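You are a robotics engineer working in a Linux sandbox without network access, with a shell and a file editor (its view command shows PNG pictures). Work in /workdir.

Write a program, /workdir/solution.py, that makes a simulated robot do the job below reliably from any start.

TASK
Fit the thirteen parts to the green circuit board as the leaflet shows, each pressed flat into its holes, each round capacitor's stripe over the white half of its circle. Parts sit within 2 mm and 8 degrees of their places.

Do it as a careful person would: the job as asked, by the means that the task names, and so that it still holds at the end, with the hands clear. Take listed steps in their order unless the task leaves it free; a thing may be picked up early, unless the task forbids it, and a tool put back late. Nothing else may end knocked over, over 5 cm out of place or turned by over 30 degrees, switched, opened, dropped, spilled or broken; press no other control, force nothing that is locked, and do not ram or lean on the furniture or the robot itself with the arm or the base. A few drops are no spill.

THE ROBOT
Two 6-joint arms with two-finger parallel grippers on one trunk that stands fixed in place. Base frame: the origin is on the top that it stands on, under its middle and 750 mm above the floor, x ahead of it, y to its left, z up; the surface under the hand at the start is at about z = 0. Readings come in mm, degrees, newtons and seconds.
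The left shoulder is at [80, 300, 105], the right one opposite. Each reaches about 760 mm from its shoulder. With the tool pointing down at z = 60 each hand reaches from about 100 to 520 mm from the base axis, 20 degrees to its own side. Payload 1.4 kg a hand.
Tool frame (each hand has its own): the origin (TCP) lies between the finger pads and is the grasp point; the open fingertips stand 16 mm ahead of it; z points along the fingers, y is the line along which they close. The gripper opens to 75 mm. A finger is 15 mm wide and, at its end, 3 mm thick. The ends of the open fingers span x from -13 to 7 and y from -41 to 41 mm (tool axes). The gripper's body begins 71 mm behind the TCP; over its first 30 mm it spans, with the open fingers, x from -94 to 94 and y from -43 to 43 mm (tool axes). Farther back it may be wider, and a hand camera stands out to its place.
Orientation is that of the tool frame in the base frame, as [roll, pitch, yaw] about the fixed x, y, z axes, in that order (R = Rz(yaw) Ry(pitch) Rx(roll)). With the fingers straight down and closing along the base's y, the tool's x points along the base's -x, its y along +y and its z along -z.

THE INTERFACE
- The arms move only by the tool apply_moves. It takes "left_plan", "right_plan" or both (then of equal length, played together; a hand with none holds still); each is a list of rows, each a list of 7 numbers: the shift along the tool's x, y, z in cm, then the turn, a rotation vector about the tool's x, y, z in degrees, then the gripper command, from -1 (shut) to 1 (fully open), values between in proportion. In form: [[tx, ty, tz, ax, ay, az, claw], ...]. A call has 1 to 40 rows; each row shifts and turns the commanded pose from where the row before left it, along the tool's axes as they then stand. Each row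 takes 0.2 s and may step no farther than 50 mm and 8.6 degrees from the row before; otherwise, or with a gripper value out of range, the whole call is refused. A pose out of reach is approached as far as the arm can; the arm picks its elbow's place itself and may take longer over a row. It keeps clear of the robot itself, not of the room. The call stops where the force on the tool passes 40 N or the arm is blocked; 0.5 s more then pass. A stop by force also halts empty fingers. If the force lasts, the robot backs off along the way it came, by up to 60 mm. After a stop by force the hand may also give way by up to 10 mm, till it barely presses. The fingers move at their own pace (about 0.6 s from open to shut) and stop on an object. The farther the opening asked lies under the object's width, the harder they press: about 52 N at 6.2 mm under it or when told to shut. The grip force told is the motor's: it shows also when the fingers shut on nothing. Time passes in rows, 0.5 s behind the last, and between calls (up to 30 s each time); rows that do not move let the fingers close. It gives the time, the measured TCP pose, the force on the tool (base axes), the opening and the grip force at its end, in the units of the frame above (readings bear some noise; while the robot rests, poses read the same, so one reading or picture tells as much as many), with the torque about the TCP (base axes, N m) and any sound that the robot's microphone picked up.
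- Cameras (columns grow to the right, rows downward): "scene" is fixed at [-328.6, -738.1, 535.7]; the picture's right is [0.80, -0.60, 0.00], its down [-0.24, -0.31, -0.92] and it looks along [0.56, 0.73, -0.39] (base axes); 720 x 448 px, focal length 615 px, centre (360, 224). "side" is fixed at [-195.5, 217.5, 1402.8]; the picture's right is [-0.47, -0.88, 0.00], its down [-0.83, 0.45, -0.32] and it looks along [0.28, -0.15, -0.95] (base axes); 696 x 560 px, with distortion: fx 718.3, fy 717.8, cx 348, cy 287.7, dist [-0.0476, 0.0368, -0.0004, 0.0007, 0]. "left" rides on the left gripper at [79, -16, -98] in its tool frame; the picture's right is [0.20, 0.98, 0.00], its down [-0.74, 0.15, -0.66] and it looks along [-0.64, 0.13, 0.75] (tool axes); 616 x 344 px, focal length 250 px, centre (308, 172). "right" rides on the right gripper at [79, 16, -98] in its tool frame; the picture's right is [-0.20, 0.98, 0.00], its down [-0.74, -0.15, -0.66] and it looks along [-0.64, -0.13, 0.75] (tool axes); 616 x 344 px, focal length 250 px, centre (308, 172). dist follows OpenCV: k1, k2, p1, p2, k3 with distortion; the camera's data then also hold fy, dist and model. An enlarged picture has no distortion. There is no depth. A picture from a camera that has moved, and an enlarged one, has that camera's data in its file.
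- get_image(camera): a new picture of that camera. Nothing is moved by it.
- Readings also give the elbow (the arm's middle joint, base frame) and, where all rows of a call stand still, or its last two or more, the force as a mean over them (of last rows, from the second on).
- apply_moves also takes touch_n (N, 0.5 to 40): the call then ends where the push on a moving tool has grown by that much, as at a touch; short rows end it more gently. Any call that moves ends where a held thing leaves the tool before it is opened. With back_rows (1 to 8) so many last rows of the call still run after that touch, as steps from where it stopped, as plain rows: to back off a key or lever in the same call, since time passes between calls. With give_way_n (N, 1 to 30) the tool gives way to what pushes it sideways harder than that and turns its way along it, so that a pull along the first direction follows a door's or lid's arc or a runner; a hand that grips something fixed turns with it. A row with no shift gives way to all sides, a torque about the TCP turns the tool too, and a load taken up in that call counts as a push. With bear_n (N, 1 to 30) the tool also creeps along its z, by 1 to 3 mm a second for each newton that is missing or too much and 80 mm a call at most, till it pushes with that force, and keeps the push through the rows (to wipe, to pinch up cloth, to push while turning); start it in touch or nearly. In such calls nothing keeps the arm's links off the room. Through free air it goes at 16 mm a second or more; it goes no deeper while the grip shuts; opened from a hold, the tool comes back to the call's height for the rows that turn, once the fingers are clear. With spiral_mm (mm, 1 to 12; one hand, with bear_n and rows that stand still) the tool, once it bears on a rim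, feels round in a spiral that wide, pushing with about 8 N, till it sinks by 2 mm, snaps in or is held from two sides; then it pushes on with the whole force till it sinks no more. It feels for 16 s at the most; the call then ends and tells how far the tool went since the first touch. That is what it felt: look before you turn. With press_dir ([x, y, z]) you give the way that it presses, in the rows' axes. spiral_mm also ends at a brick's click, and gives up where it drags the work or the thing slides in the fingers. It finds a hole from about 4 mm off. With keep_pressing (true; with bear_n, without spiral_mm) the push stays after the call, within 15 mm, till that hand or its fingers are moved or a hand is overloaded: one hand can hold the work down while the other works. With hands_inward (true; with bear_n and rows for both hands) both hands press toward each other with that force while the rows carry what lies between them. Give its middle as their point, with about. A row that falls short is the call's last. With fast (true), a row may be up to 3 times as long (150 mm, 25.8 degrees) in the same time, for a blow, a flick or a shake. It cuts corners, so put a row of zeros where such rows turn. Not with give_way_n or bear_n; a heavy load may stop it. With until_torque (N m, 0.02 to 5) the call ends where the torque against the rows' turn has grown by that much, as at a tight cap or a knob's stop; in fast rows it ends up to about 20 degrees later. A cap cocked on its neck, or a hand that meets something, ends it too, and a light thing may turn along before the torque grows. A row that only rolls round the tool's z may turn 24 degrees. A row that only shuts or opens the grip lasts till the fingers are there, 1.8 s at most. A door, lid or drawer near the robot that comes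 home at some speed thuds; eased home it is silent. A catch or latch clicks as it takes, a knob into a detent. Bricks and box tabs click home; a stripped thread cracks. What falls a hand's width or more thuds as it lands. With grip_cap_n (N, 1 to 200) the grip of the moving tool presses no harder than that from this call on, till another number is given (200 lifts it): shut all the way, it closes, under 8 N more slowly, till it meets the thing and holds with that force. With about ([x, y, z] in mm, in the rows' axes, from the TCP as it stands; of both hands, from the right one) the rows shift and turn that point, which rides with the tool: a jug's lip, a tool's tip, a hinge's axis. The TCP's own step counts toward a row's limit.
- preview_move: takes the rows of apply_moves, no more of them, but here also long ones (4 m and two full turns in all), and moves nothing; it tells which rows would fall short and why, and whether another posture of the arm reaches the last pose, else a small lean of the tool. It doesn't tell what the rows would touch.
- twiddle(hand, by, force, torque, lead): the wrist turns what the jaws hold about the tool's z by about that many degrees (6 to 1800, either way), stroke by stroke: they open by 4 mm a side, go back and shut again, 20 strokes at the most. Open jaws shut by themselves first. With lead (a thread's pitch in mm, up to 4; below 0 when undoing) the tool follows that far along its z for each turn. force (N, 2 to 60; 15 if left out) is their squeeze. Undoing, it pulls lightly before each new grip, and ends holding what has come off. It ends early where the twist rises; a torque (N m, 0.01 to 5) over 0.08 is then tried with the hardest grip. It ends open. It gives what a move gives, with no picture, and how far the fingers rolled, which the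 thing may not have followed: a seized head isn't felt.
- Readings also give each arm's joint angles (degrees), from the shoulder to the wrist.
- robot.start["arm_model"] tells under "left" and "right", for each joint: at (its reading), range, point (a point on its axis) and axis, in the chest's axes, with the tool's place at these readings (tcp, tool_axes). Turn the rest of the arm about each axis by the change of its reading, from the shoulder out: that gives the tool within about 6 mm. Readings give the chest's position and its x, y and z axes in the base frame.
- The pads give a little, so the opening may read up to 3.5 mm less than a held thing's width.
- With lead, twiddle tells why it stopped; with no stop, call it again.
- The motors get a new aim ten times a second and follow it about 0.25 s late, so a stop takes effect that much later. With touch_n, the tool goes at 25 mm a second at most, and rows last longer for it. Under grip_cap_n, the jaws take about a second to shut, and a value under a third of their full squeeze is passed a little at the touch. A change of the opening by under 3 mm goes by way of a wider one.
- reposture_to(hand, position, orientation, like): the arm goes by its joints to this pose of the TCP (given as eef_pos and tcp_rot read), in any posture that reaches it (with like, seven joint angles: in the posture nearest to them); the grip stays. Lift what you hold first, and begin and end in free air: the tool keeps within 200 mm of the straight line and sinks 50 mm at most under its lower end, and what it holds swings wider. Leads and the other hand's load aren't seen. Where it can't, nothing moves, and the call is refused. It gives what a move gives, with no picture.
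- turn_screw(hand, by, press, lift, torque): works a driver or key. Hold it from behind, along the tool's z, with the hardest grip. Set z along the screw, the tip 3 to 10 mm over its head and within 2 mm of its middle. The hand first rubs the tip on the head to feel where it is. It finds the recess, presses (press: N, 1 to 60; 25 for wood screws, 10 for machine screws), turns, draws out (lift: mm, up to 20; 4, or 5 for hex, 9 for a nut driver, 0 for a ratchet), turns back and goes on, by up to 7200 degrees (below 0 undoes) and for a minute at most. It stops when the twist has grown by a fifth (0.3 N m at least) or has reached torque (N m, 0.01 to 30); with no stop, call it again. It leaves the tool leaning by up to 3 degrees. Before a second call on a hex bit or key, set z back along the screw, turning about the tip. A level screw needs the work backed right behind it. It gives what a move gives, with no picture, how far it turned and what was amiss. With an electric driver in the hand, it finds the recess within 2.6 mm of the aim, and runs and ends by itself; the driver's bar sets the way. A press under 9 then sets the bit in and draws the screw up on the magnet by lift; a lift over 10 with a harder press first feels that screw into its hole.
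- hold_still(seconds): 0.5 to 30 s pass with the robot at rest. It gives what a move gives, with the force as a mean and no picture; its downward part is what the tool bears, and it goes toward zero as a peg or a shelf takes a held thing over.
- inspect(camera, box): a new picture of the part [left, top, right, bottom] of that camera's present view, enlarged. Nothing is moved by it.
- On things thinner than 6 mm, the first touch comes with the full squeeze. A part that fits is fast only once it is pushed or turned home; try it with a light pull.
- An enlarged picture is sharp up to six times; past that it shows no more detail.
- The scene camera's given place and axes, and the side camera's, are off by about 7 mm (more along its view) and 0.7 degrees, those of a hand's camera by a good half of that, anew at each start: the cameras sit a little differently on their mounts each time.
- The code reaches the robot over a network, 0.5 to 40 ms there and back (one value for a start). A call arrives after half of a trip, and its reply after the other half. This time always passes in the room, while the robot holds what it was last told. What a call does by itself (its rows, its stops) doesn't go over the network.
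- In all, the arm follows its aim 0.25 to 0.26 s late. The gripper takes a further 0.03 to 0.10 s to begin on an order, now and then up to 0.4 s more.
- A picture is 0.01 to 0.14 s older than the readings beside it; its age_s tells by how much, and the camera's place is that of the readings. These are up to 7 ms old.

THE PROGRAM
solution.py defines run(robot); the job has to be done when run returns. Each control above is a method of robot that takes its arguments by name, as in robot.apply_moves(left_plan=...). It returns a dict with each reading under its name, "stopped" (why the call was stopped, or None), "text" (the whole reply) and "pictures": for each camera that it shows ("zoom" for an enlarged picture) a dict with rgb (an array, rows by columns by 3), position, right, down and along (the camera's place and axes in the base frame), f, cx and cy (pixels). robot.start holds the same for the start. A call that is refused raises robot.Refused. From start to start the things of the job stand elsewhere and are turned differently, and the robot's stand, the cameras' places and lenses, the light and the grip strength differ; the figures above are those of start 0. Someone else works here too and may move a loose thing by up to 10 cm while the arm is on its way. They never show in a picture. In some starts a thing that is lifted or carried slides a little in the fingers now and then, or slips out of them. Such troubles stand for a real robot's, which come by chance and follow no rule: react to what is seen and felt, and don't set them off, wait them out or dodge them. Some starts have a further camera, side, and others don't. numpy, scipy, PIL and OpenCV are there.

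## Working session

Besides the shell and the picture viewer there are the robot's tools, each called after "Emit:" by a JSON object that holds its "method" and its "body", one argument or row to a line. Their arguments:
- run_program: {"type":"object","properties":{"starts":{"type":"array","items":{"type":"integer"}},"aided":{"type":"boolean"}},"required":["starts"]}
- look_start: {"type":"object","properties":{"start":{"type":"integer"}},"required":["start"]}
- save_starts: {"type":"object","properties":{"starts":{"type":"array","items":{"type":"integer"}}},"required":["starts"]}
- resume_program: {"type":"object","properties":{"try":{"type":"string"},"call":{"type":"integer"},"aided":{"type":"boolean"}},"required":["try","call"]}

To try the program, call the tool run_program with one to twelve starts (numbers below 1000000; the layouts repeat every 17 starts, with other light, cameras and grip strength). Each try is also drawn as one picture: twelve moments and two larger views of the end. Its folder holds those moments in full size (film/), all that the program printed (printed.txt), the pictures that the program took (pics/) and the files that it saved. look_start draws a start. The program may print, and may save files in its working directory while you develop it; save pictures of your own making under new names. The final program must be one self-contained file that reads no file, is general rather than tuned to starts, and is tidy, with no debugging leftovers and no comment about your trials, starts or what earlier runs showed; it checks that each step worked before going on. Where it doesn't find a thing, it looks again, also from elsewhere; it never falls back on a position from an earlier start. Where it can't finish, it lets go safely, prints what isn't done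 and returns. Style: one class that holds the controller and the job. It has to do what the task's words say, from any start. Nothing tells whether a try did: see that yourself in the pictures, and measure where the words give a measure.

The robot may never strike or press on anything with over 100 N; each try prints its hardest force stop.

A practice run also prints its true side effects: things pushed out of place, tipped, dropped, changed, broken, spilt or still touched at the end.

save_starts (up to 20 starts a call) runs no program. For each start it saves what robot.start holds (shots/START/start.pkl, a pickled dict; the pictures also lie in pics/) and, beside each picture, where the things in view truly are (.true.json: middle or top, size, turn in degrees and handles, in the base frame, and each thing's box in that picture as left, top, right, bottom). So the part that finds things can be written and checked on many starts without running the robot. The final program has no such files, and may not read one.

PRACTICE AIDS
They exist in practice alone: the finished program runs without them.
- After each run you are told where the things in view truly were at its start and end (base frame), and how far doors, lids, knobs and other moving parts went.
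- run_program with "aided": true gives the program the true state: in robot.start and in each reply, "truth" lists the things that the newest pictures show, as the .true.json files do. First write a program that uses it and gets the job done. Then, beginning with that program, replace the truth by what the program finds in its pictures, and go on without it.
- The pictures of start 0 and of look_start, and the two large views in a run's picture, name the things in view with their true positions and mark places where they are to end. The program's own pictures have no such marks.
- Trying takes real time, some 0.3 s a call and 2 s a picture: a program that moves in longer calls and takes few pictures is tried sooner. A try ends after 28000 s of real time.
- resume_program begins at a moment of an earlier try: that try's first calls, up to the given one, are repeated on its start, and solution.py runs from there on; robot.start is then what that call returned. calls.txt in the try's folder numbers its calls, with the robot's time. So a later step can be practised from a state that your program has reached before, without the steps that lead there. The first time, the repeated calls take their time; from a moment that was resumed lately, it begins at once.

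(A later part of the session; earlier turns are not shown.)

```bash
cd /workdir; cat src/q_handle.py
```

```text
    # ------------------------------------------------------------ watching a part

    def view_of(self, hand, part, P, margin=12.0):
        model = part.kind.model
        return self.look(hand, carry(P, [model.middle])[0], 2 * (model.radius + margin))

    def regard(self, hand, part, P, covariance, search):
        """A part's pose as a hand's camera shows it, some mm at most from where it should be."""
        view = self.screen(self.view_of(hand, part, P, 8 + search), part, fixtures=True)
        fit = follow_part(part.kind, view, P, covariance, search)
        if not convincing(fit):
            raise Missing(f"the {part.kind.name} is not where it was")
        return fit.pose

    def regard_held(self, hand, part, depth=0.2, view=None):
        """Find how a part lies in the fingers. Its distance from the camera is known to a depth already."""
        kind = part.kind
        view = view or self.view_of(hand, part, self.tool(hand) @ part.grip)
        P = view.tool @ squared(kind, part.grip)
        ray = unit(carry(P, [kind.model.middle])[0] - view.camera[:3, 3])
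        fits = []
        for loose in (1.0, 3.5):
            covariance = doubts(view.tool, np.full(3, 2.0 * loose), (1.5, 5 * loose, 1.5))
            covariance[:3, :3] += (depth ** 2 - 4) * loose ** 2 * np.outer(ray, ray)
            covariance[3:, 3:] += 50 * kind.round * np.outer(P[:3, 2], P[:3, 2])
            fits.append(follow_part(kind, view, P, covariance, 3 * loose))
            if convincing(fits[0], 0.62):
                break
        fit = best_fit(fits)
        if not convincing(fit):
            raise Trouble(f"the {kind.name} doesn't show in the {hand} hand")
        found = fit.pose @ unrolled(kind, fit.pose, P) if part.shown else fit.pose
        part.grip = inv(view.tool) @ found
        return found

    def register(self, view, hiding=(), slid=np.zeros(3)):
        """Set a close view right by the board's print, and with it its arm's pose until that travels on.

        The print may also seem to have slid by some vector.
        """
        seen, fits = screened(self.screen(view), hiding), []
        seen.doubt = 1e-3
        guesses = [self.board] + [shift(slid) @ self.board] * bool(slid.any())
        for stages, guess in product((WIDE, FAR + WIDE), guesses):
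            prior = belief(guess, doubts(guess, (2.5, 2.5, 2.5), (0.3, 0.3, 0.4)))
            fits += filter(None, [refine(self.rimmed_model, guess, [seen], stages + FINE, prior)])
            if fits and fits[-1].support > 0.6:
                break
        fit = max(fits, key=lambda fit: fit.support, default=None)
        if not fit or fit.support < 0.45 or np.linalg.eigvalsh(np.linalg.inv(fit.spread)[:2, :2])[0] < 60:
            raise Trouble("the board's print doesn't show")
        self.arm[view.hand].foot, view.tool, view.camera = self.board @ inv(fit.pose) @ np.array([view.foot, view.tool, view.camera])
        view.doubt = 0.12
        view.screens = [self.fingers(view.hand, view.tool), *view.screens[1:]]
        return fit

    def regard_site(self, hand, part, site, pushing=False):
        """See a held part and the board at once, with the other hand's camera too if that watches: the part's pose and the eye's."""
        model, foot, former = part.kind.model, self.arm[hand].foot, part.grip
        view = self.look(hand, carry(self.tool(hand) @ part.grip, [[0, 0, 4]])[0], 95)
        P = self.regard_held(hand, part, view=self.screen(view))
        self.register(view, [(P, model.body)], (P - site.seat)[:3, 3] * (pushing, pushing, 0))
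        site.crossed = False
        with suppress(Trouble):
            if site.watched:
                self.regard_across(part, view, former)
                site.crossed = True
        if pushing:
            self.arm[hand].foot = foot
        return view.tool @ part.grip, view.camera

    def regard_across(self, part, own, former):
        """Settle how a part lies in the fingers, by a registered view of its own hand's and one of the other hand's."""
        kind, P = part.kind, own.tool @ part.grip
        middle = carry(P, [kind.model.middle])[0]
        side = self.look(OTHER[own.hand], middle - 8 * UP, 105)
        self.register(side, [(P, kind.model.body)])
        views = [self.screen(own), self.screen(side)]
        ray = unit(middle - own.camera[:3, 3])
        covariance = doubts(own.tool, (0.8, 0.8, 0.8), (1.5, 4, 1.5))
        covariance[:3, :3] += 9 * np.outer(ray, ray)
        covariance[3:, 3:] += 25 * kind.round * np.outer(P[:3, 2], P[:3, 2])
        first = follow_part(kind, views[1], P, covariance, 5)
        starts = (first.pose if first else P, FINE[:1]), (own.tool @ former, FINE[:1]), (own.tool @ former, WIDE[1:])
        maps = [cue_maps(view, middle, kind.model.radius + 8) for view in views]
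        fit = best_fit(polish(kind.model, T, views, maps, stages + FINE, belief(P, covariance), np.zeros((2, 2))) for T, stages in starts)
        if not (first and convincing(fit, 0.47)):
            raise Trouble(f"the {kind.name} doesn't show from the side")
        part.grip = inv(own.tool) @ fit.pose @ unrolled(kind, fit.pose, P)

    def lookouts(self, hand, part, seat, count=70):
        """Postures from which the other hand's camera tells best how far from this hand's camera a part at its seat is."""
        other, model, T = OTHER[hand], part.kind.model, seat @ inv(part.grip)
        middle = carry(seat, [model.middle])[0]
        ray = unit(middle - (T @ self.arm[hand].mount)[:3, 3])
        self.width[other] = OPEN
        q, eyes = self.viewpoints(other, corners(25, 25, 10) + middle, 150, 620, (24, 75), 60000, 28.0)
        near = ramp(np.linalg.norm(eyes - middle, axis=1), 800, 230)
        chosen = np.argsort(-near * np.linalg.norm(np.cross(unit(eyes - middle), ray), axis=1) * self.rng.uniform(0.5, 1, len(q)))[:count]
        view = Record(balls=self.shadow(hand, self.solve(hand, T)[0]))
        view.screens = [self.fingers(hand, T)] + [(p.pose, p.kind.model.body) for p in self.parts if p.fitted]
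        lines = carry(self.board, self.print_model.edges[::4, :3])
        lines, worth = lines[np.linalg.norm(lines - middle, axis=1) < 80], []
        for eye in eyes[chosen]:
            view.camera = shift(eye)
            points, along, weight = seen_edges(model, carry(inv(seat), [eye])[0])
            points = carry(seat, points)
            telling = weight * (unit(np.cross(along @ seat[:3, :3].T, points - eye)) @ ray) ** 2 @ unscreened(view, points)
            worth.append(np.tanh(telling / 30) * np.tanh(unscreened(view, lines).sum() * unit(eye - middle)[2] / 50))
        return q[chosen], unit(eyes[chosen] - middle), near[chosen] * worth

    def post_watcher(self, hand, part, site):
        """Bring the other hand's camera to where it shows a held part over its seat, if that can be done."""
        q, outlooks, worth = self.lookouts(hand, part, site.seat)
        for _ in range(min(4, len(q))):
            k = np.argmax(worth)
            worth *= 1 - 0.7 * ramp(outlooks @ outlooks[k], 0.93, 0.99)
            with suppress(NoWay):
                self.travel(OTHER[hand], q[k])
                site.watched = True
                self.regard_site(hand, part, site)
                if site.crossed:
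                    return

    def view_pins(self, hand, part, P, earlier):
        """A view of a held part's pins by the other hand's camera: from in line with them if that can be had, and from a new side."""
        other = OTHER[hand]
        self.width[other] = OPEN
        q, eyes = self.viewpoints(other, carry(P, part.kind.tips), 150, 260, (30, 62), 24000, axes=P[:3, :3] @ TOOL_DOWN)
        outlooks = unit(carry(inv(P), eyes))
        cost = np.linalg.norm(eyes - P[:3, 3], axis=1) + np.abs(q - self.true_joints(other)).max(1)
        cost += 400 * part.kind.round * (ramp(np.abs(outlooks[:, 1]), 0.1, 0.9) + ramp(outlooks[:, 2], -0.68, -0.1))
        for view in earlier:
            cost += 120 * ramp(outlooks @ unit(carry(inv(P), [view.camera[:3, 3]])[0]), 0.96, 0.99)
        for k in np.argsort(cost)[:12:4]:
            with suppress(NoWay):
                self.travel(other, q[k])
                return self.view_of(other, part, P, 18)
        raise NoWay(f"the {other} camera can't get at the {part.kind.name}")

    def present(self, hand, part):
        """Show a held part's pins to the other hand's camera, to learn how it is turned."""
        kind, other = part.kind, OTHER[hand]
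        self.rest(other)
        T, q = self.middle_stances(hand)
        P = T @ part.grip
        away = (P[:, :3, 2] * unit((BASE_X + 60, SIDE[other] * BASE_Y, 330) - P[:, :3, 3])).sum(1)
        k = np.argmin(4 * away + np.abs(q - self.true_joints(hand)).max(1) / 100 + np.abs(P[:, 2, 3] - 150) / 150 + self.ill_fame(hand, T))
        self.goals.append((hand, T[k]))
        self.travel(hand, q[k])
        views = [self.view_of(hand, part, self.tool(hand) @ part.grip)]
        P = self.regard_held(hand, part, view=views[0])
        views.append(self.view_pins(hand, part, P, []))
        views[1].doubt = 2.5
        maps = [cue_maps(view, carry(P, [kind.model.middle])[0], kind.model.radius + 10) for view in views]
        fit = find_pose(kind, views, maps, [P])
        if fit and kind.round:
            fit = settle_roll(kind, fit, views, maps)
        if not convincing(fit):
            raise Trouble(f"the {kind.name} doesn't show to the {other} camera")
        found = fit.pose @ turn(0, 0, self.finer_roll(hand, part, fit.pose, views[1:]) if kind.round else 0)
        part.grip = part.grip @ shift(kind.centre) @ pose((inv(P) @ found)[:3, :3]) @ shift(-kind.centre)
        part.shown = True

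    def finer_roll(self, hand, part, P, views):
        """How far a round part that is held up is rolled from the pose P, by its pins in some views and as many more as it takes."""
        rolls, weights = np.array([(0.0, 0.16 if part.kind.striped else 0.04), pin_roll(part.kind, views[0], P)]).T
        with suppress(NoWay):
            while weights.sum() < 0.9 and len(views) < 4:
                views = views + [self.view_pins(hand, part, P @ turn(0, 0, np.average(rolls, weights=weights)), views)]
                rolls, weights = np.c_[(rolls, weights), pin_roll(part.kind, views[-1], P)]
        return np.average(rolls, weights=weights)

    # ------------------------------------------------------------ taking and letting go

    def lay(self, part, P):
        part.pose, part.block = P, part_block(part.kind, P)

    def holder(self, part):
        return next((hand for hand in HANDS if self.held[hand] is part), None)

    def is_between_fingers(self, hand, kind, grip):
        return abs(self.opening(hand) + 1.2 - grasp_width(kind, inv(grip))) < 3.6

    def check_hold(self, hand):
        """Note where a part has left the fingers, if it has."""
        part = self.held[hand]
        if part and not self.is_between_fingers(hand, part.kind, part.grip):
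            self.held[hand] = None
            if not self.holder(part):
                self.lay(part, self.tool(hand) @ part.grip)
                part.sure = False
            self.set_fingers(hand, self.width[hand] + 6)
            raise Trouble(f"the {part.kind.name} has left the {hand} fingers")

    def grasp(self, hand, part, P):
        """Shut the fingers on a part that is at P."""
        grip, width = squared(part.kind, inv(self.tool(hand)) @ P), self.width[hand]
        try:
            self.set_fingers(hand, 0.0)
            if not self.is_between_fingers(hand, part.kind, grip):
                raise Missing(f"the {hand} fingers missed the {part.kind.name}")
        except Trouble:
            self.set_fingers(hand, width)
            raise
        self.held[hand], self.width[hand] = part, self.opening(hand)
        part.grip, part.block, part.shown, part.strikes = grip, None, False, 0

    def let_go(self, hand, extra):
        """Stop pushing, and open the fingers by so much more than the held part's width."""
        self.relax(hand)
        self.held[hand] = None
        self.set_fingers(hand, self.width[hand] + 1.2 + extra)

    def rise(self, hand, height):
        """Go straight up, or as much that way as the arm can."""
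        T = self.tool(hand)
        inward = unit(((BASE_X, SIDE[hand] * BASE_Y, 0) - T[:3, 3]) * (1, 1, 0))
        goals = pose(None, [share * height * (UP + slant * inward) for slant in (0, 0.3, -0.3, 0.8) for share in (1, 0.7)]) @ T
        self.glide(hand, goals[np.argmax(np.minimum(self.solve(hand, goals)[1], 0))], 9.0)

    def pick(self, part, plan):
        hand, kind = plan.hand, part.kind
        self.rest(OTHER[hand])
        T = part.pose @ plan.grasp
        widths = np.minimum(plan.opening + np.array([0, 5, 10]), OPEN)
        self.width[hand] = roomiest(widths, skin_gaps(np.array([T] * 3), widths, self.blocks(part)))
        back = self.lift_for(hand, T)
        self.approach(hand, self.hover_for(hand, T, back), T)
        covariance = doubts(np.eye(4), (3, 3, 1), (2, 2, 4))
        covariance[3:, 3:] += 100 * kind.round * np.outer(part.pose[:3, 2], part.pose[:3, 2])
        P = self.regard(hand, part, part.pose, covariance, 8)
        T = P @ unrolled(kind, P, part.pose) @ plan.grasp
        self.lay(part, P)
        self.dock(hand, self.hover_for(hand, T, back), T, (2.0, 1.3, 1.2))
        self.grasp(hand, part, P)
        part.handovers = 0
        with suppress(Stopped):
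            self.rise(hand, 30)
        if not self.work_loose(hand, T):
            self.let_go(hand, 7)
            self.lay(part, P)
            self.goals = []
            raise Missing(f"the {kind.name} is stuck")
        self.regard_held(hand, part, 1.2)

    def work_loose(self, hand, T):
        """Whether a part that was grasped at T has come away. One that is stuck in the foam creeps out under a steady pull."""
        def is_free():
            self.check_hold(hand)
            return distance(self.tool(hand), T) > 12

        q = self.solve(hand, T)[0]
        for force in PULLS:
            if is_free():
                return True
            ways = [share * unit(UP - slant * T[:3, 2]) for share in (1, 0.8, 0.6, 0.4) for slant in (0, 1, 4)]
            leads = np.array([push_leads(hand, q, (0, 0, TIP / 2), force * way) for way in ways])
            safe = (distance(self.tool_at(hand, q + leads), T) < 85) & (self.clearance(hand, q + leads) > 3)
            with suppress(Stopped):
                self.strain(hand, q, leads[np.argmax(safe) if safe.any() else -1])
                for _ in range(50):
                    if not is_free():
                        self.reply = self.call("hold_still", seconds=8)
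                break
        return is_free()

    def drag(self, part, plan):
        """Shove a part along the bench; stop where it catches on something."""
        hand = plan.hand
        self.rest(OTHER[hand])
        self.width[hand] = 0.0
        hover = self.hover_for(hand, plan.start, self.lift_for(hand, plan.start))
        self.approach(hand, hover, plan.start)
        self.failures.append((hand, plan.start))
        self.dock(hand, hover, plan.start, (2.5, 2.5, 2.0))
        part.sure = False
        for T in blend(plan.start, plan.end, np.linspace(0, 1, int(distance(plan.start, plan.end) / 20) + 2)[1:]):
            self.glide(hand, T, 4.0)
            if distance(self.tool(hand), T) > 12:
                break
        self.lay(part, shift(plan.step + (self.tool(hand) - plan.end)[:3, 3] * (1, 1, 0)) @ part.pose)
        self.glide(hand, shift(4 * UP - 4 * unit(plan.step)) @ self.tool(hand))
        self.rise(hand, 40)

    def hand_over(self, giver, part, plan):
        taker, kind = OTHER[giver], part.kind
        self.rest(taker)
        grip = part.grip
        self.goals.append((giver, self.tool_at(giver, plan.joints)))
        self.travel(giver, plan.joints)
        P = self.regard_held(giver, part)
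        if distance(grip, part.grip) > 1.5 or angle_between(grip, part.grip) > 12:
            return
        widths = np.minimum(grasp_width(kind, plan.taken) + np.array([12, 18, 24]), OPEN)
        way_in = part.grip @ plan.taken @ pose(None, [(0, 0, -back) for back in (0, 10, 20)])
        room = [hand_gaps(giver, self.width[giver], taker, width, way_in) for width in widths]
        self.width[taker] = roomiest(widths, np.min(np.divide(room, [[1], [3]]), axis=(1, 2)))
        self.approach(taker, P @ plan.taken @ shift(0, 0, -48), P @ plan.taken)
        covariance = doubts(np.eye(4), (2.5, 2.5, 2.5), (1.5, 1.5, 1.5))
        seen = self.regard(taker, part, P, covariance, 9)
        self.glide(taker, seen @ unrolled(kind, seen, P) @ plan.taken @ shift(0, 0, -24))
        seen = self.regard(taker, part, P, covariance, 9)
        T = seen @ unrolled(kind, seen, P) @ plan.taken
        self.dock(taker, self.hover_for(taker, T, -28 * T[:3, 2]), T, (1.2, 1.2, 1.2))
        self.grasp(taker, part, seen)
        self.let_go(giver, 12)
        self.glide(taker, self.tool(taker) @ shift(0, 0, -45), 8.0)
        part.handovers += 1
        self.check_hold(taker)
        self.regard_held(taker, part, 1.2)

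    def put_down(self, hand, part, count=3000):
        """Lay a held part on a free spot of the bench, as near to a resting pose as the grip allows."""
        kind = part.kind
        spots = self.rng.uniform((100, -450, 0), (420, 450, 0), (count, 3))
        R = axis_rot(2, self.rng.uniform(0, 360, count)) @ TOOL_DOWN @ axis_rot(1, self.rng.uniform(-40, 40, count))
        T = pose(R, spots - R @ carry(part.grip, [kind.centre])[0])
        part_low = carry(T @ part.grip, np.r_[kind.body, kind.tips])[..., 2].min(1)
        low = np.minimum(part_low, carry(T, finger_skin(round(self.width[hand]))[:, :3])[..., 2].min(1) - 1)
        T[:, 2, 3] -= low
        P = T @ part.grip
        tilt = np.degrees(np.arccos(np.clip(P[:, 2, :3] @ kind.rests[:, 2, :3].T, -1, 1))).min(1)
        cost = self.spot_cost(part, spots) + tilt / 10 + (part_low - low) / 4 + np.abs(spots[:, 1]) / 120
        cost += self.pose_cost(hand, part, shift(0, 0, 3) @ T, np.full(count, self.width[hand] + 12))
        cost[floor_heights(self.fixtures, spots) > 0] = np.inf
        k = np.argmin(cost)
        if not np.isfinite(cost[k]):
            raise Trouble(f"no free spot for the {kind.name}")
        self.rest(OTHER[hand])
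        self.approach(hand, shift(0, 0, 35) @ T[k], T[k])
        self.glide(hand, shift(0, 0, -2) @ T[k], 6.0)
        self.let_go(hand, 12)
        self.lay(part, P[k])
        part.sure = False
        self.rise(hand, 45)

    # ------------------------------------------------------------ fitting a held part

    def landing(self, hand, part, seat, q):
        """How far the shoulder must turn from true joint angles to lower the pins to the board, the pace of that, and their miss."""
        def tips(q):
            return carry(inv(seat) @ self.tool_at(hand, q) @ part.grip, part.kind.tips)

        sink = (tips(q) - tips(q + SHOULDER))[:, 2].mean()
        way = tips(q)[:, 2].min() / sink
        return Record(way=way, sink=sink, miss=np.linalg.norm((tips(q + SHOULDER * way) - part.kind.tips)[:, :2], axis=1).max())

    def line_up(self, hand, part, site, doubt):
        """Poise the pins so that the shoulder alone can lower them into their holes.

        Joints stick and slip on small moves, so the hand comes in anew until it lands well. Gives the shoulder's way to go.
        """
        seat, askew = site.seat @ doubt, None
        for attempt in range(14):
            q = self.solve(hand, seat @ shift(0, 0, PIN_LENGTH) @ inv(part.grip))[0]
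            poised = self.tool_at(hand, q - SHOULDER * 4.5 / self.landing(hand, part, seat, q).sink)
            askew = inv(poised) @ self.hover_for(hand, poised, 9 * UP) if askew is None else askew
            self.glide(hand, poised @ askew)
            self.glide(hand, poised, 5.0, site.bias)
            tolerance = 0.45 + 0.05 * attempt
            site.bias = np.clip(site.bias + max(0.7 - 0.1 * attempt, 0.35) * self.joint_miss(hand, poised), -1.5, 1.5)
            if self.landing(hand, part, seat, self.true_joints(hand)).miss < tolerance + 0.15:
                self.regard_site(hand, part, site)
            landing = self.landing(hand, part, seat, self.true_joints(hand))
            if landing.miss < tolerance + 0.1:
                break
        return landing.way + 2.0 / landing.sink

    def press(self, hand, T, point, force):
        """Push down with a point of the tool frame, by a force once the tool is at T, or as hard as the arm gets to."""
        q = self.solve(hand, T)[0]
        with suppress(Stopped):
            self.strain(hand, q, push_leads(hand, q, point, -force * UP))

    def push_home(self, hand, part, site):
        """Press harder and harder while the pins are seen to go in; True if the part snaps home or looks it."""
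        for force in PUSHES:
            self.press(hand, site.seat @ inv(part.grip), part.grip[:3, 3], force)
            if part.fast and force > PUSHES[0]:
                break
            if not part.fast:
                P, eye = self.regard_site(hand, part, site, True)
                state = seating(part.kind, site.seat, P, eye, 0.3 if site.crossed else 3.0)
                if not (state.entered if force == PUSHES[0] else state.deep):
                    self.relax(hand)
                    if not part.fast:
                        return False
        return True

    def insert(self, hand, part):
        kind = part.kind
        slot = part.slot @ kind.symmetries[np.argmin(self.slot_costs(hand, part, inv(part.grip)[None]))]
        site = Record(seat=self.board @ slot, watched=False, crossed=False, bias=np.zeros(6))
        self.rest(OTHER[hand])
        self.approach(hand, shift(0, 0, 45) @ site.seat @ inv(part.grip), site.seat @ inv(part.grip))
        self.regard_site(hand, part, site)
        for attempt in range(8):
            self.resume(hand, after=40)
            self.glide(hand, shift(0, 0, 16) @ site.seat @ inv(part.grip), 7.0)
            self.check_hold(hand)
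            self.regard_site(hand, part, site)
            if not site.crossed and attempt % 3 == 0:
                self.post_watcher(hand, part, site)
            way = self.line_up(hand, part, site, shift(*self.rng.normal(size=2) * (0.35 if site.crossed else 0.8) * (attempt > 2), 0))
            start, part.fast = self.aimed_joints(hand), False
            way += (self.joints(hand) - start + friction_lag(hand, start)) @ SHOULDER
            self.follow(hand, start + SHOULDER * np.linspace(0, way, 5)[1:, None])
            if self.push_home(hand, part, site):
                return self.release(hand, part, slot)
            self.rise(hand, 14)
        self.rise(hand, 25)
        part.shown = False
        raise Trouble(f"the {kind.name} did not go into its holes")

    def release(self, hand, part, slot):
        """Let go of a part that sits in its holes, and get clear of it."""
        T, width = self.tool(hand), self.width[hand] + 6
        spare = skin_gaps(T[None], width, [p.block for p in self.parts if p.block])[0]
        self.lay(part, self.board @ slot)
        part.seat, part.fitted, part.sure = slot, True, False
        self.goals = []
        self.let_go(hand, 5 + np.clip(2 * (spare - 2), 0, 6))
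        level = 18 + max(carry(other.pose, other.kind.body)[:, 2].max() for other in self.parts if other.fitted)
        for _ in range(3):
            lack = level - carry(self.tool(hand), [[0, 0, TIP]])[0, 2]
            if lack > 5:
                self.rise(hand, lack)

    def tamp(self, part, count=300):
        """Press with shut fingertips on a part that sits in its place but was not heard to snap home, or to stay so."""
        tip, top = np.array([TIP_MIDDLE, 0, TIP]), carry(part.pose, [2 * part.kind.centre])[0]
        leans, yaws = (axis_rot(2, self.rng.uniform(0, 360, count)) for _ in range(2))
        T = pose(rot(leans[:, :, 0] * self.rng.uniform(0, 25, (count, 1))) @ yaws @ TOOL_DOWN, top) @ shift(-tip)
        costs = np.array([self.pose_cost(hand, part, T, np.zeros(count)) for hand in HANDS])
        if np.isfinite(costs.min()):
            which, k = np.unravel_index(np.argmin(costs), costs.shape)
            hand, poised = HANDS[which], shift(0, 0, 5) @ T[k]
            self.rest(OTHER[hand])
            self.width[hand] = 0.0
            hover = self.hover_for(hand, poised, 20 * UP)
            self.approach(hand, hover, T[k])
            with suppress(Trouble):
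                self.register(self.look(hand, top - 15 * UP, 120))
            self.dock(hand, hover, poised, (1.2, 1.2, 2.0))
            self.glide(hand, T[k], 3.0)
            self.press(hand, T[k], tip, PUSHES[1])
            self.relax(hand)
            part.fast, part.sure = True, False
            self.rise(hand, 30)
        else:
            part.fast = True

    def measure(self, part):
        """How a part stands against its place on the board, as seen from two sides; None if it doesn't show there."""
        kind, seat = part.kind, self.board @ part.seat
        middle = carry(seat, [kind.model.middle])[0]
        views = self.two_views(middle, 100)
        for view in views:
            self.register(view)
        views = [self.screen(view, part) for view in views]
        maps = [cue_maps(view, middle, kind.model.radius + 8) for view in views]
        prior, slides = belief(seat, doubts(seat, (2, 2, 3), (5, 5, 8))), np.zeros((len(views), 2))
        fit = best_fit(polish(kind.model, seat @ shift(0, 0, lift), views, maps, stages + FINE, prior, slides)
                       for lift, stages in ((0, FINE[:1]), (0, WIDE), (PIN_LENGTH, WIDE)))
        if fit and kind.striped:
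            fit = settle_roll(kind, fit, views, maps)
        if not convincing(fit):
            return None
        return inv(seat) @ fit.pose @ (np.eye(4) if kind.striped else unrolled(kind, fit.pose, seat))

    def verify(self, part):
        """Count a part as loose again unless one of two looks shows it flat and straight in its place."""
        findings = []
        for _ in range(2):
            found = self.measure(part)
            if found is not None:
                findings.append(found)
                if sits_well(found):
                    part.sure = True
                    return
        part.sure = bool(findings) or part.fast
        if findings or not part.fast:
            part.fitted = False
            self.lay(part, self.board @ part.seat @ findings[-1] if findings else part.pose)
            raise Trouble(f"the {part.kind.name} doesn't sit well")
```

```bash
cd /workdir; cat src/r_job.py; cat src/e_search.py
```

```text
    # ------------------------------------------------------------ the job

    def take(self, part):
        """Pick a loose part up, or shove it to where that is easier."""
        plan = self.plan_pick(part, part.pose)
        on_board = covered(self.fixtures[2], part.pose[:3, 3])
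        shove = None if on_board or (plan and plan.cost < HOPELESS) else self.plan_drag(part)
        if shove and (not plan or plan.cost > HOPELESS + 3 * (shove.cost + 1)):
            self.drag(part, shove)
        elif plan:
            self.pick(part, plan)
        else:
            self.margin_cut = min(self.margin_cut + 2, 8)
            raise Missing(f"no hand can take the {part.kind.name}")

    def bring(self, hand, part):
        """Take a held part one step on toward its place."""
        grasp = inv(part.grip)[None]
        direct = self.slot_costs(hand, part, grasp).min() + hold_cost(part.kind, grasp)[0].clip(0, 5)
        handover = self.plan_handover(hand, part, grasp, np.zeros(1)) if direct > 4 and part.handovers < 2 else None
        if part.strikes > 3:
            self.put_down(hand, part)
        elif handover and handover.cost + 2 * part.handovers < direct:
            self.hand_over(hand, part, handover)
        elif not np.isfinite(direct):
            self.put_down(hand, part)
        elif not part.shown and (part.kind.round or part.strikes >= 1):
            self.present(hand, part)
        else:
            self.insert(hand, part)

    def find_again(self, part):
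        self.forget(part)
        spot = carry(part.pose, [part.kind.centre])[0]
        fit = self.examine(spot, [part.kind], 8.0)
        if fit:
            self.take_in(fit)
        else:
            self.survey(spot)
            self.comb_board(spot, 90)

    def advance(self, part):
        hand = self.holder(part)
        if hand:
            self.bring(hand, part)
        elif part.fitted and part.sure:
            self.tamp(part)
        elif part.fitted:
            self.verify(part)
        elif part.hemmed:
            part.hemmed = False
            self.survey(carry(part.pose, [part.kind.centre])[0])
        elif part.sure:
            self.take(part)
        else:
            self.find_again(part)

    def recover(self):
        """After a step went wrong: see what the hands still hold, and get them clear."""
        self.failures += self.goals
        for hand in sorted(HANDS, key=lambda hand: bool(self.held[hand])):
            with suppress(Trouble):
                self.check_hold(hand)
            with suppress(Trouble):
                if not self.held[hand] and distance(self.tool(hand), self.tool(OTHER[hand])) < 60:
                    self.glide(hand, self.tool(hand) @ shift(0, 0, -35))
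                elif self.height(hand, self.true_joints(hand)) < CRUISE - 10:
                    self.rise(hand, 40)

    def occupant(self, slot):
        return next((part for part in self.parts if part.fitted and distance(part.slot, slot) < 1), None)

    def is_done(self, slot):
        part = self.occupant(slot)
        return bool(part) and part.sure and part.fast

    def fit_step(self, name, slot):
        """Fit one part of a kind to a place and see that it sits there; False if that fails again and again."""
        self.failures, self.margin_cut, patience = [], 0.0, 60.0
        while patience > 0:
            if self.is_done(slot):
                return True
            self.goals, part = [], self.occupant(slot)
            loose = (part for part in self.parts if part.kind.name == name and not part.fitted)
            part = part or min(loose, key=lambda part: (not self.holder(part), distance(part.pose, self.board @ slot)), default=None)
            patience -= 1 if part else 15
            try:
                if part:
                    part.slot = slot
                    self.advance(part)
                else:
                    self.survey()
                    if patience < 40:
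                        self.comb_board(self.board[:3, 3], np.inf)
            except Trouble as trouble:
                self.report(trouble)
                if part and self.holder(part):
                    part.strikes += 0.4 if isinstance(trouble, NoWay) else 1
                elif part and isinstance(trouble, Missing):
                    part.sure = False
                elif part and isinstance(trouble, (Blocked, Stopped)):
                    part.hemmed = not part.fitted
                self.recover()
        return False

    def report(self, trouble):
        print(f"{self.reply['time_s']:.0f} s: {trouble}")

    def persist(self, action, *arguments):
        """Do something, with up to two more tries; False if none works."""
        for _ in range(3):
            self.goals = []
            try:
                action(*arguments)
                return True
            except Trouble as trouble:
                self.report(trouble)
                self.recover()
        return False

    def prepare(self):
        self.find_board()
        for hand in HANDS:
            self.calibrate(hand)
            self.white[hand] = grey_tint(self.look(hand).rgb)
        self.fixtures = fixture_blocks(self.board)

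    def empty_hands(self):
        for hand in HANDS:
            if self.held[hand]:
                self.put_down(hand, self.held[hand])

    def go_over(self, steps):
        """See to it that each of some places has its part, fast and seen to sit well; False if there was nothing left to try."""
        todo = [step for step in steps if step.setbacks < 2 and not self.is_done(step.slot)]
        for step in todo:
            step.setbacks += not self.fit_step(step.name, step.slot)
            self.persist(self.empty_hands)
        return bool(todo)

    def work(self):
        steps = [Record(name=name, slot=shift(u, v, 0), setbacks=0) for name, u, v in STEPS]
        if self.persist(self.withdraw) and self.persist(self.prepare):
            for step in steps:
                self.go_over([earlier for earlier in steps if self.occupant(earlier.slot)] + [step])
            for part in self.parts:
                part.sure = False
            for _ in range(6):
                if not self.go_over(steps):
                    break
        for hand in HANDS:
            self.persist(self.rest, hand)
        undone = [step.name for step in steps if not self.is_done(step.slot)]
        print("Not fitted: " + ", ".join(undone) if undone else "All parts are fitted.")


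def run(robot):
    BoardFitter(robot).work()


# ---------------------------------------------------------------- searching for a model's pose

def ramp(x, low, high):
    return np.clip((x - low) / (high - low), 0, 1)


def grey_tint(rgb):
    """The tint that a camera gives to grey things."""
    pixels = rgb[::4, ::4].reshape(-1, 3) + 3.0
    tints = pixels / pixels.mean(1, keepdims=True)
    return np.median(tints[np.ptp(tints, axis=1) < 0.35], axis=0)


def paint_odds(rgb, white, level):
    """For each paint, how much each pixel's colour speaks for it, from -1 to 1.

    white is the bench's tint in this camera, level its brightness in this picture.
    """
    hue, tint, value = cv2.split(cv2.cvtColor((rgb.astype(np.float32) + 3) / white.astype(np.float32), cv2.COLOR_RGB2HSV))
    bright = value / level

    def coloured(middle, half, least, full):
        return ramp(np.abs(wrap(hue - middle)), half + 10, half) * ramp(tint, least, full)

    grey = ramp(tint, 0.42, 0.25)
    glare = ramp(rgb.min(-1), 200, 235)
    odds = {"dark": grey * (1.7 * ramp(bright, 0.9, 0.4) + 0.3) - 1,
            "metal": grey * (1 + 0.3 * ramp(bright, 1.1, 1.4)) - 1,
            "light": grey * (0.4 + 0.6 * ramp(bright, 0.4, 0.8) + 0.6 * ramp(bright, 1.0, 1.4)) - 1,
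            "yellow": np.maximum(2 * coloured(52, 14, 0.1, 0.3), 1.2 * glare) - 1,
            "blue": 2 * coloured(208, 12, 0.2, 0.4) - 1,
            "green": 2 * coloured(132, 25, 0.12, 0.3) - 1,
            "cream": np.maximum(2 * coloured(50, 16, 0.1, 0.22), glare) - 1,
            "copper": 2 * coloured(20, 12, 0.2, 0.4) - 1,
            "red": 2 * coloured(358, 10, 0.3, 0.5) - 1}
    return np.stack([odds[name] for name in PAINTS], -1).astype(np.float32)


def close_up(view, centre, half, grain=0.25):
    """A square cut from a view, aimed at a point and so many mm to the pixel there."""
    eye = view.camera[:3, 3]
    along = unit(centre - eye)
    right = unit(np.cross(view.camera[:3, 1], along))
    size = 2 * int(half / grain)
    cut = Record(camera=pose(np.stack([right, np.cross(along, right), along], 1), eye),
                 f=np.linalg.norm(centre - eye) / grain, centre=np.full(2, size / 2 - 0.5))
    lens = [np.array([[v.f, 0, v.centre[0]], [0, v.f, v.centre[1]], [0, 0, 1]]) for v in (view, cut)]
    warp = lens[0] @ view.camera[:3, :3].T @ cut.camera[:3, :3] @ np.linalg.inv(lens[1])
    flags = cv2.INTER_LINEAR | cv2.WARP_INVERSE_MAP
    cut.rgb, cut.tones = (cv2.warpPerspective(a, warp, (size, size), flags=flags, borderMode=cv2.BORDER_REPLICATE)
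                          for a in (view.rgb, tones(view)))
    steps = np.linspace(-half, half, 48)
    grid = centre + (steps[:, None, None] * cut.camera[:3, 1] + steps[:, None] * right).reshape(-1, 3)
    valid = (in_picture(view, project(view, grid)[0]) & unscreened(view, grid)).reshape(48, 48).astype(np.uint8)
    cut.valid = cv2.resize(cv2.erode(valid, np.ones((3, 3))), (size, size), interpolation=cv2.INTER_NEAREST).astype(np.float32)
    return cut


def cue_maps(view, centre, half):
    """Coarse maps of edge directions and of paints around a point."""
    cut = close_up(view, centre, half)
    gx, gy = (cv2.Sobel(cut.tones, cv2.CV_32F, *d, scale=0.25) for d in ((1, 0), (0, 1)))
    field = np.dstack([(gx * gx - gy * gy).sum(-1), 2 * (gx * gy).sum(-1)])
    field *= (cut.valid / (np.linalg.norm(field, axis=-1) + 2 * EDGE_STEP ** 2))[..., None]
    size = (len(field) // 2,) * 2
    field, rgb, valid = (cv2.resize(a, size, interpolation=cv2.INTER_AREA) for a in (field, cut.rgb, cut.valid))
    value = (rgb / view.white).max(-1)
    grey = (valid > 0.5) & ((rgb / view.white).min(-1) > 0.8 * value)
    level = np.percentile(value[grey], 65) if grey.sum() > 50 else np.median(value)
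    paints = paint_odds(rgb, view.white, level) * valid[..., None]
    lines = []
    for blur in (3.2, 1.6):
        spread = cv2.GaussianBlur(field, (0, 0), blur) * (1.7 * blur)
        spread /= np.maximum(np.linalg.norm(spread, axis=-1, keepdims=True), 1)
        lines.append(np.dstack([spread, valid]))
    return Record(camera=cut.camera, f=cut.f / 2, centre=np.full(2, size[0] / 2 - 0.5), size=size[0], lines=lines,
                  paints=paints, soft_paints=cv2.blur(paints, (5, 5)))


def spiral_directions(count):
    k = np.arange(count) + 0.5
    z, a = 1 - 2 * k / count, k * np.pi * (3 - 5 ** 0.5)
    return np.c_[np.sqrt(1 - z * z) * np.cos(a), np.sqrt(1 - z * z) * np.sin(a), z]


OUTLOOKS = spiral_directions(140).astype(np.float32)
PAINT_WORTH = 0.12


def sketches(model):
    """For each way to look at a model, a few points that stand for its edges and faces."""
    if model.sketches is None:
        def spread(weight, count):
            return np.searchsorted(np.cumsum(weight), (np.arange(count) + 0.5) * weight.sum() / count)

        rows = []
        for outlook in OUTLOOKS:
            points, along, weight = seen_edges(model, model.middle + 170 * outlook)
            spots, area, paint = seen_spots(model, model.middle + 170 * outlook)
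            e, s = spread(weight, 48), spread(area, 32)
            rows.append((np.r_[points[e] - model.middle, spots[s] - model.middle, along[e]].T, weight.sum(), area.sum(), paint[s]))
        columns = [np.array(c) for c in zip(*rows)]
        model.sketches = Record(points=columns[0].astype(np.float32), length=columns[1], area=columns[2], paint=columns[3])
    return model.sketches


def rough_scores(model, turns, middles, maps, level):
    """How well many poses of a model, given by their turns and middles, fit the coarse maps."""
    sketch = sketches(model)
    total = np.zeros(len(turns))
    for m in maps:
        R = (m.camera[:3, :3].T @ turns).astype(np.float32)
        t = ((middles - m.camera[:3, 3]) @ m.camera[:3, :3]).astype(np.float32)
        outlook = np.argmin(np.einsum("ni,nij->nj", t, R) @ OUTLOOKS.T, axis=1)
        local = R @ sketch.points[outlook]
        points = local[:, :, :80] + t[:, :, None]
        pixels = np.clip(points[:, :2] * (np.float32(m.f) / points[:, 2:]) + np.float32(m.size / 2), 0, m.size - 1).astype(np.int32)
        index = pixels[:, 1] * m.size + pixels[:, 0]
        dx, dy = local[:, 0, 80:], local[:, 1, 80:]
        line = m.lines[level].reshape(-1, 3).take(index[:, :48], axis=0)
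        fit = (line[..., 0] * (dy * dy - dx * dx) - 2 * line[..., 1] * dx * dy) / (dx * dx + dy * dy + 1e-3) - 0.25 * line[..., 2]
        paint = m.soft_paints.ravel().take(index[:, 48:] * len(PAINTS) + sketch.paint[outlook])
        total += fit.mean(1) * sketch.length[outlook] + PAINT_WORTH * paint.mean(1) * sketch.area[outlook]
    return total


def climb(model, turns, middles, maps, rng, keep=6, swing=12.0):
    """Improve the best of many candidate poses by random steps; gives the best few that differ, and their scores."""
    scores = rough_scores(model, turns, middles, maps, 0)
    for count, level, size in ((40, 0, 1.0), (30, 0, 0.7), (20, 1, 0.45), (12, 1, 0.3), (keep, 1, 0.0)):
        order, chosen = np.argsort(-scores)[:400], []
        while len(order) and len(chosen) < count:
            k = order[0]
            chosen.append(k)
            near = angle_between(turns[order], turns[k]) < 1.2 * swing
            order = order[~(near & (np.linalg.norm(middles[order] - middles[k], axis=1) < 4))]
        turns, middles, scores = turns[chosen], middles[chosen], scores[chosen]
        if size:
            steps = rng.normal(size=(len(chosen), 28, 6)) * size * rng.uniform(0.2, 1, (len(chosen), 28, 1))
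            steps[:, 0] = 0
            turns = (rot(steps[..., 3:] * swing) @ turns[:, None]).reshape(-1, 3, 3)
            middles = (steps[..., :3] * 3 + middles[:, None]).reshape(-1, 3)
            scores = rough_scores(model, turns, middles, maps, level)
    return pose(turns, middles - turns @ model.middle), scores


def best_slide(model, T, view, cues, doubt):
    """The sideways shift at which a model fits a view's coarse maps best."""
    steps = np.linspace(-3, 3, 21) * doubt
    grid = np.stack(np.meshgrid(steps, steps), -1).reshape(-1, 2)
    middles = carry(T, [model.middle]) + grid @ view.camera[:3, :2].T
    scores = rough_scores(model, np.tile(T[:3, :3], (len(grid), 1, 1)), middles, [cues], 1)
    return grid[np.argmax(scores - 1.5 * ((grid / doubt) ** 2).sum(1))]


def paint_score(model, fit, maps):
    """The colours' evidence for a fitted pose, and the area that it rests on."""
    total = seen = 0.0
    for m, slide in zip(maps, fit.slides):
        spots, area, paint = seen_spots(model, carry(inv(fit.pose), [m.camera[:3, 3]])[0])
        pixels = project(m, carry(fit.pose, spots) + m.camera[:3, :2] @ slide)[0]
        x, y = np.clip(np.round(pixels), 0, m.size - 1).astype(int).T
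        total += m.paints[y, x, paint] @ (area * np.where(paint == PAINTS.index("red"), 4, 1))
        seen += m.lines[0][y, x, 2] @ area
    return total, max(seen, 1.0)


def polish(model, T, views, maps, stages, prior=None, slides=None):
    if slides is None:
        slides = np.array([best_slide(model, T, view, cues, view.doubt) for view, cues in zip(views, maps)])
    fit = refine(model, T, views, stages, prior, slides)
    if fit:
        total, seen = paint_score(model, fit, maps)
        fit.colour, fit.score = total / seen, fit.evidence + PAINT_WORTH * total
    return fit


def best_fit(fits):
    return max(filter(None, fits), key=lambda fit: fit.score, default=None)


def settle_twins(kind, fit, views, maps):
    """Try the poses in which a part's body looks alike, and keep the best; its lead tells how clear that is."""
    model = kind.model
    poses = fit.pose @ kind.twins
    if kind.round:
        scores = rough_scores(model, poses[:, :3, :3], carry(poses, [model.middle])[:, 0], maps, 1).reshape(2, -1)
        peaks = (scores >= np.roll(scores, 1, 1)) & (scores >= np.roll(scores, -1, 1))
        poses = poses.reshape(2, -1, 4, 4)[np.arange(2)[:, None], np.argsort(np.where(peaks, -scores, 1e9))[:, :3]].reshape(-1, 4, 4)
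    fits = [fit] + [polish(model, T, views, maps, WIDE[2:] + FINE[:1], slides=fit.slides) for T in poses]
    best = best_fit(fits)
    rival = best_fit(f for f in fits if f and angle_between(f.pose, best.pose @ kind.symmetries).min() > 25)
    lead = best.score - (rival.score if rival else 0)
    best = polish(model, best.pose, views, maps, FINE, slides=best.slides)
    if best:
        best.lead = lead
    return best


def rough_poses(kind, maps, centre, floor, rng, doubt=4.0, count=2400):
    """Likely poses of a part that lies about a point, most of them at rest on a floor of that height."""
    rests = kind.rests[rng.integers(len(kind.rests), size=count)]
    middles = centre + doubt * rng.normal(size=(count, 3))
    middles[:, 2] = floor + carry(rests, [kind.model.middle])[:, 0, 2]
    turns = axis_rot(2, rng.uniform(0, 360, count)) @ rests[:, :3, :3]
    askew = count // 3
    turns[:askew] = rot(22 * rng.normal(size=(askew, 3))) @ turns[:askew]
    middles[:askew, 2] += rng.uniform(0, 10, askew)
    return climb(kind.model, turns, middles, maps, rng)


def find_pose(kind, views, maps, poses):
    fit = best_fit(polish(kind.model, T, views, maps, WIDE[1:] + FINE[:1]) for T in poses)
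    return fit and settle_twins(kind, fit, views, maps)


def improve(kind, fit, views, maps, rng):
    """Start anew from poses strewn about a middling fit, for as long as that finds better ones."""
    for _ in range(4):
        if not 0.28 < fit.support < 0.62:
            break
        middle = carry(fit.pose, [kind.model.middle])[0]
        poses = shift(middle) @ twist(rng.normal(size=(14, 6)) * (2.5, 2.5, 2.5, 5, 5, 5)) @ shift(-middle) @ fit.pose
        former, fit = fit, best_fit([fit, find_pose(kind, views, maps, poses)])
        if fit.score < former.score + 5:
            break
    return fit


def settle_roll(kind, fit, views, maps):
    """Try a round part's fit at every roll about its axis, and keep the best."""
    covariance = doubts(fit.pose, (0.5, 0.5, 0.5), (2, 2, 15))
    poses = fit.pose @ pose(axis_rot(2, np.arange(0, 360 / len(kind.symmetries), 15)))
    return best_fit(polish(kind.model, T, views, maps, FINE[:1] + FINE, belief(T, covariance), fit.slides) for T in poses)


def pin_roll(kind, view, P):
    """How far a round part is rolled from the pose P, by the bright lines that its pins make in a view, and the weight of that."""
    body = follow_part(kind, Record(**{**vars(view), "doubt": 1e-3}), P, doubts(P, (2.5, 2.5, 2.5), (0.7, 0.7, 0.01)), 7)
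    if not convincing(body):
        return 0.0, 0.0
    prior = belief(body.pose, doubts(P, (0.01, 0.01, 0.01), (0.01, 0.01, 12)))
    fit = refine(kind.legs, body.pose, [Record(**{**vars(view), "doubt": 0.4})], ((1.2, 0.6, 0.3), (1.0, 0.3, 0.15)), prior)
    if not fit or fit.support < 0.55:
        return 0.0, 0.0
    return rotvec(inv(P) @ fit.pose)[2], 1 / (0.8 + (P[:3, 2] @ fit.spread[3:, 3:] @ P[:3, 2] / 9) ** 2)


def convincing(fit, least=0.44):
    """Whether a fit shows a part that was expected there."""
    return bool(fit) and fit.support + 0.2 * max(fit.colour, 0) > least


def follow_part(kind, view, P, covariance, search):
    """The best fit of a part in one view, near a pose P that is known with a covariance."""
    model, prior = kind.model, belief(P, covariance)
    maps = [cue_maps(view, carry(P, [model.middle])[0], model.radius + search + 3)]
    slid = shift(view.camera[:3, :2] @ best_slide(model, P, view, maps[0], search / 3)) @ P
    starts = ((P, FINE[:1] + FINE), (P, WIDE + FINE), (slid, WIDE[1:] + FINE))
    fits = [polish(model, T, [view], maps, stages, prior, np.zeros((1, 2))) for T, stages in starts]
    for fit in filter(None, fits):
        change = np.r_[(carry(fit.pose, [model.middle]) - carry(P, [model.middle]))[0], rotvec(fit.pose @ inv(P))]
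        fit.score -= 0.5 * change @ prior[1] @ change
    return best_fit(fits)
```

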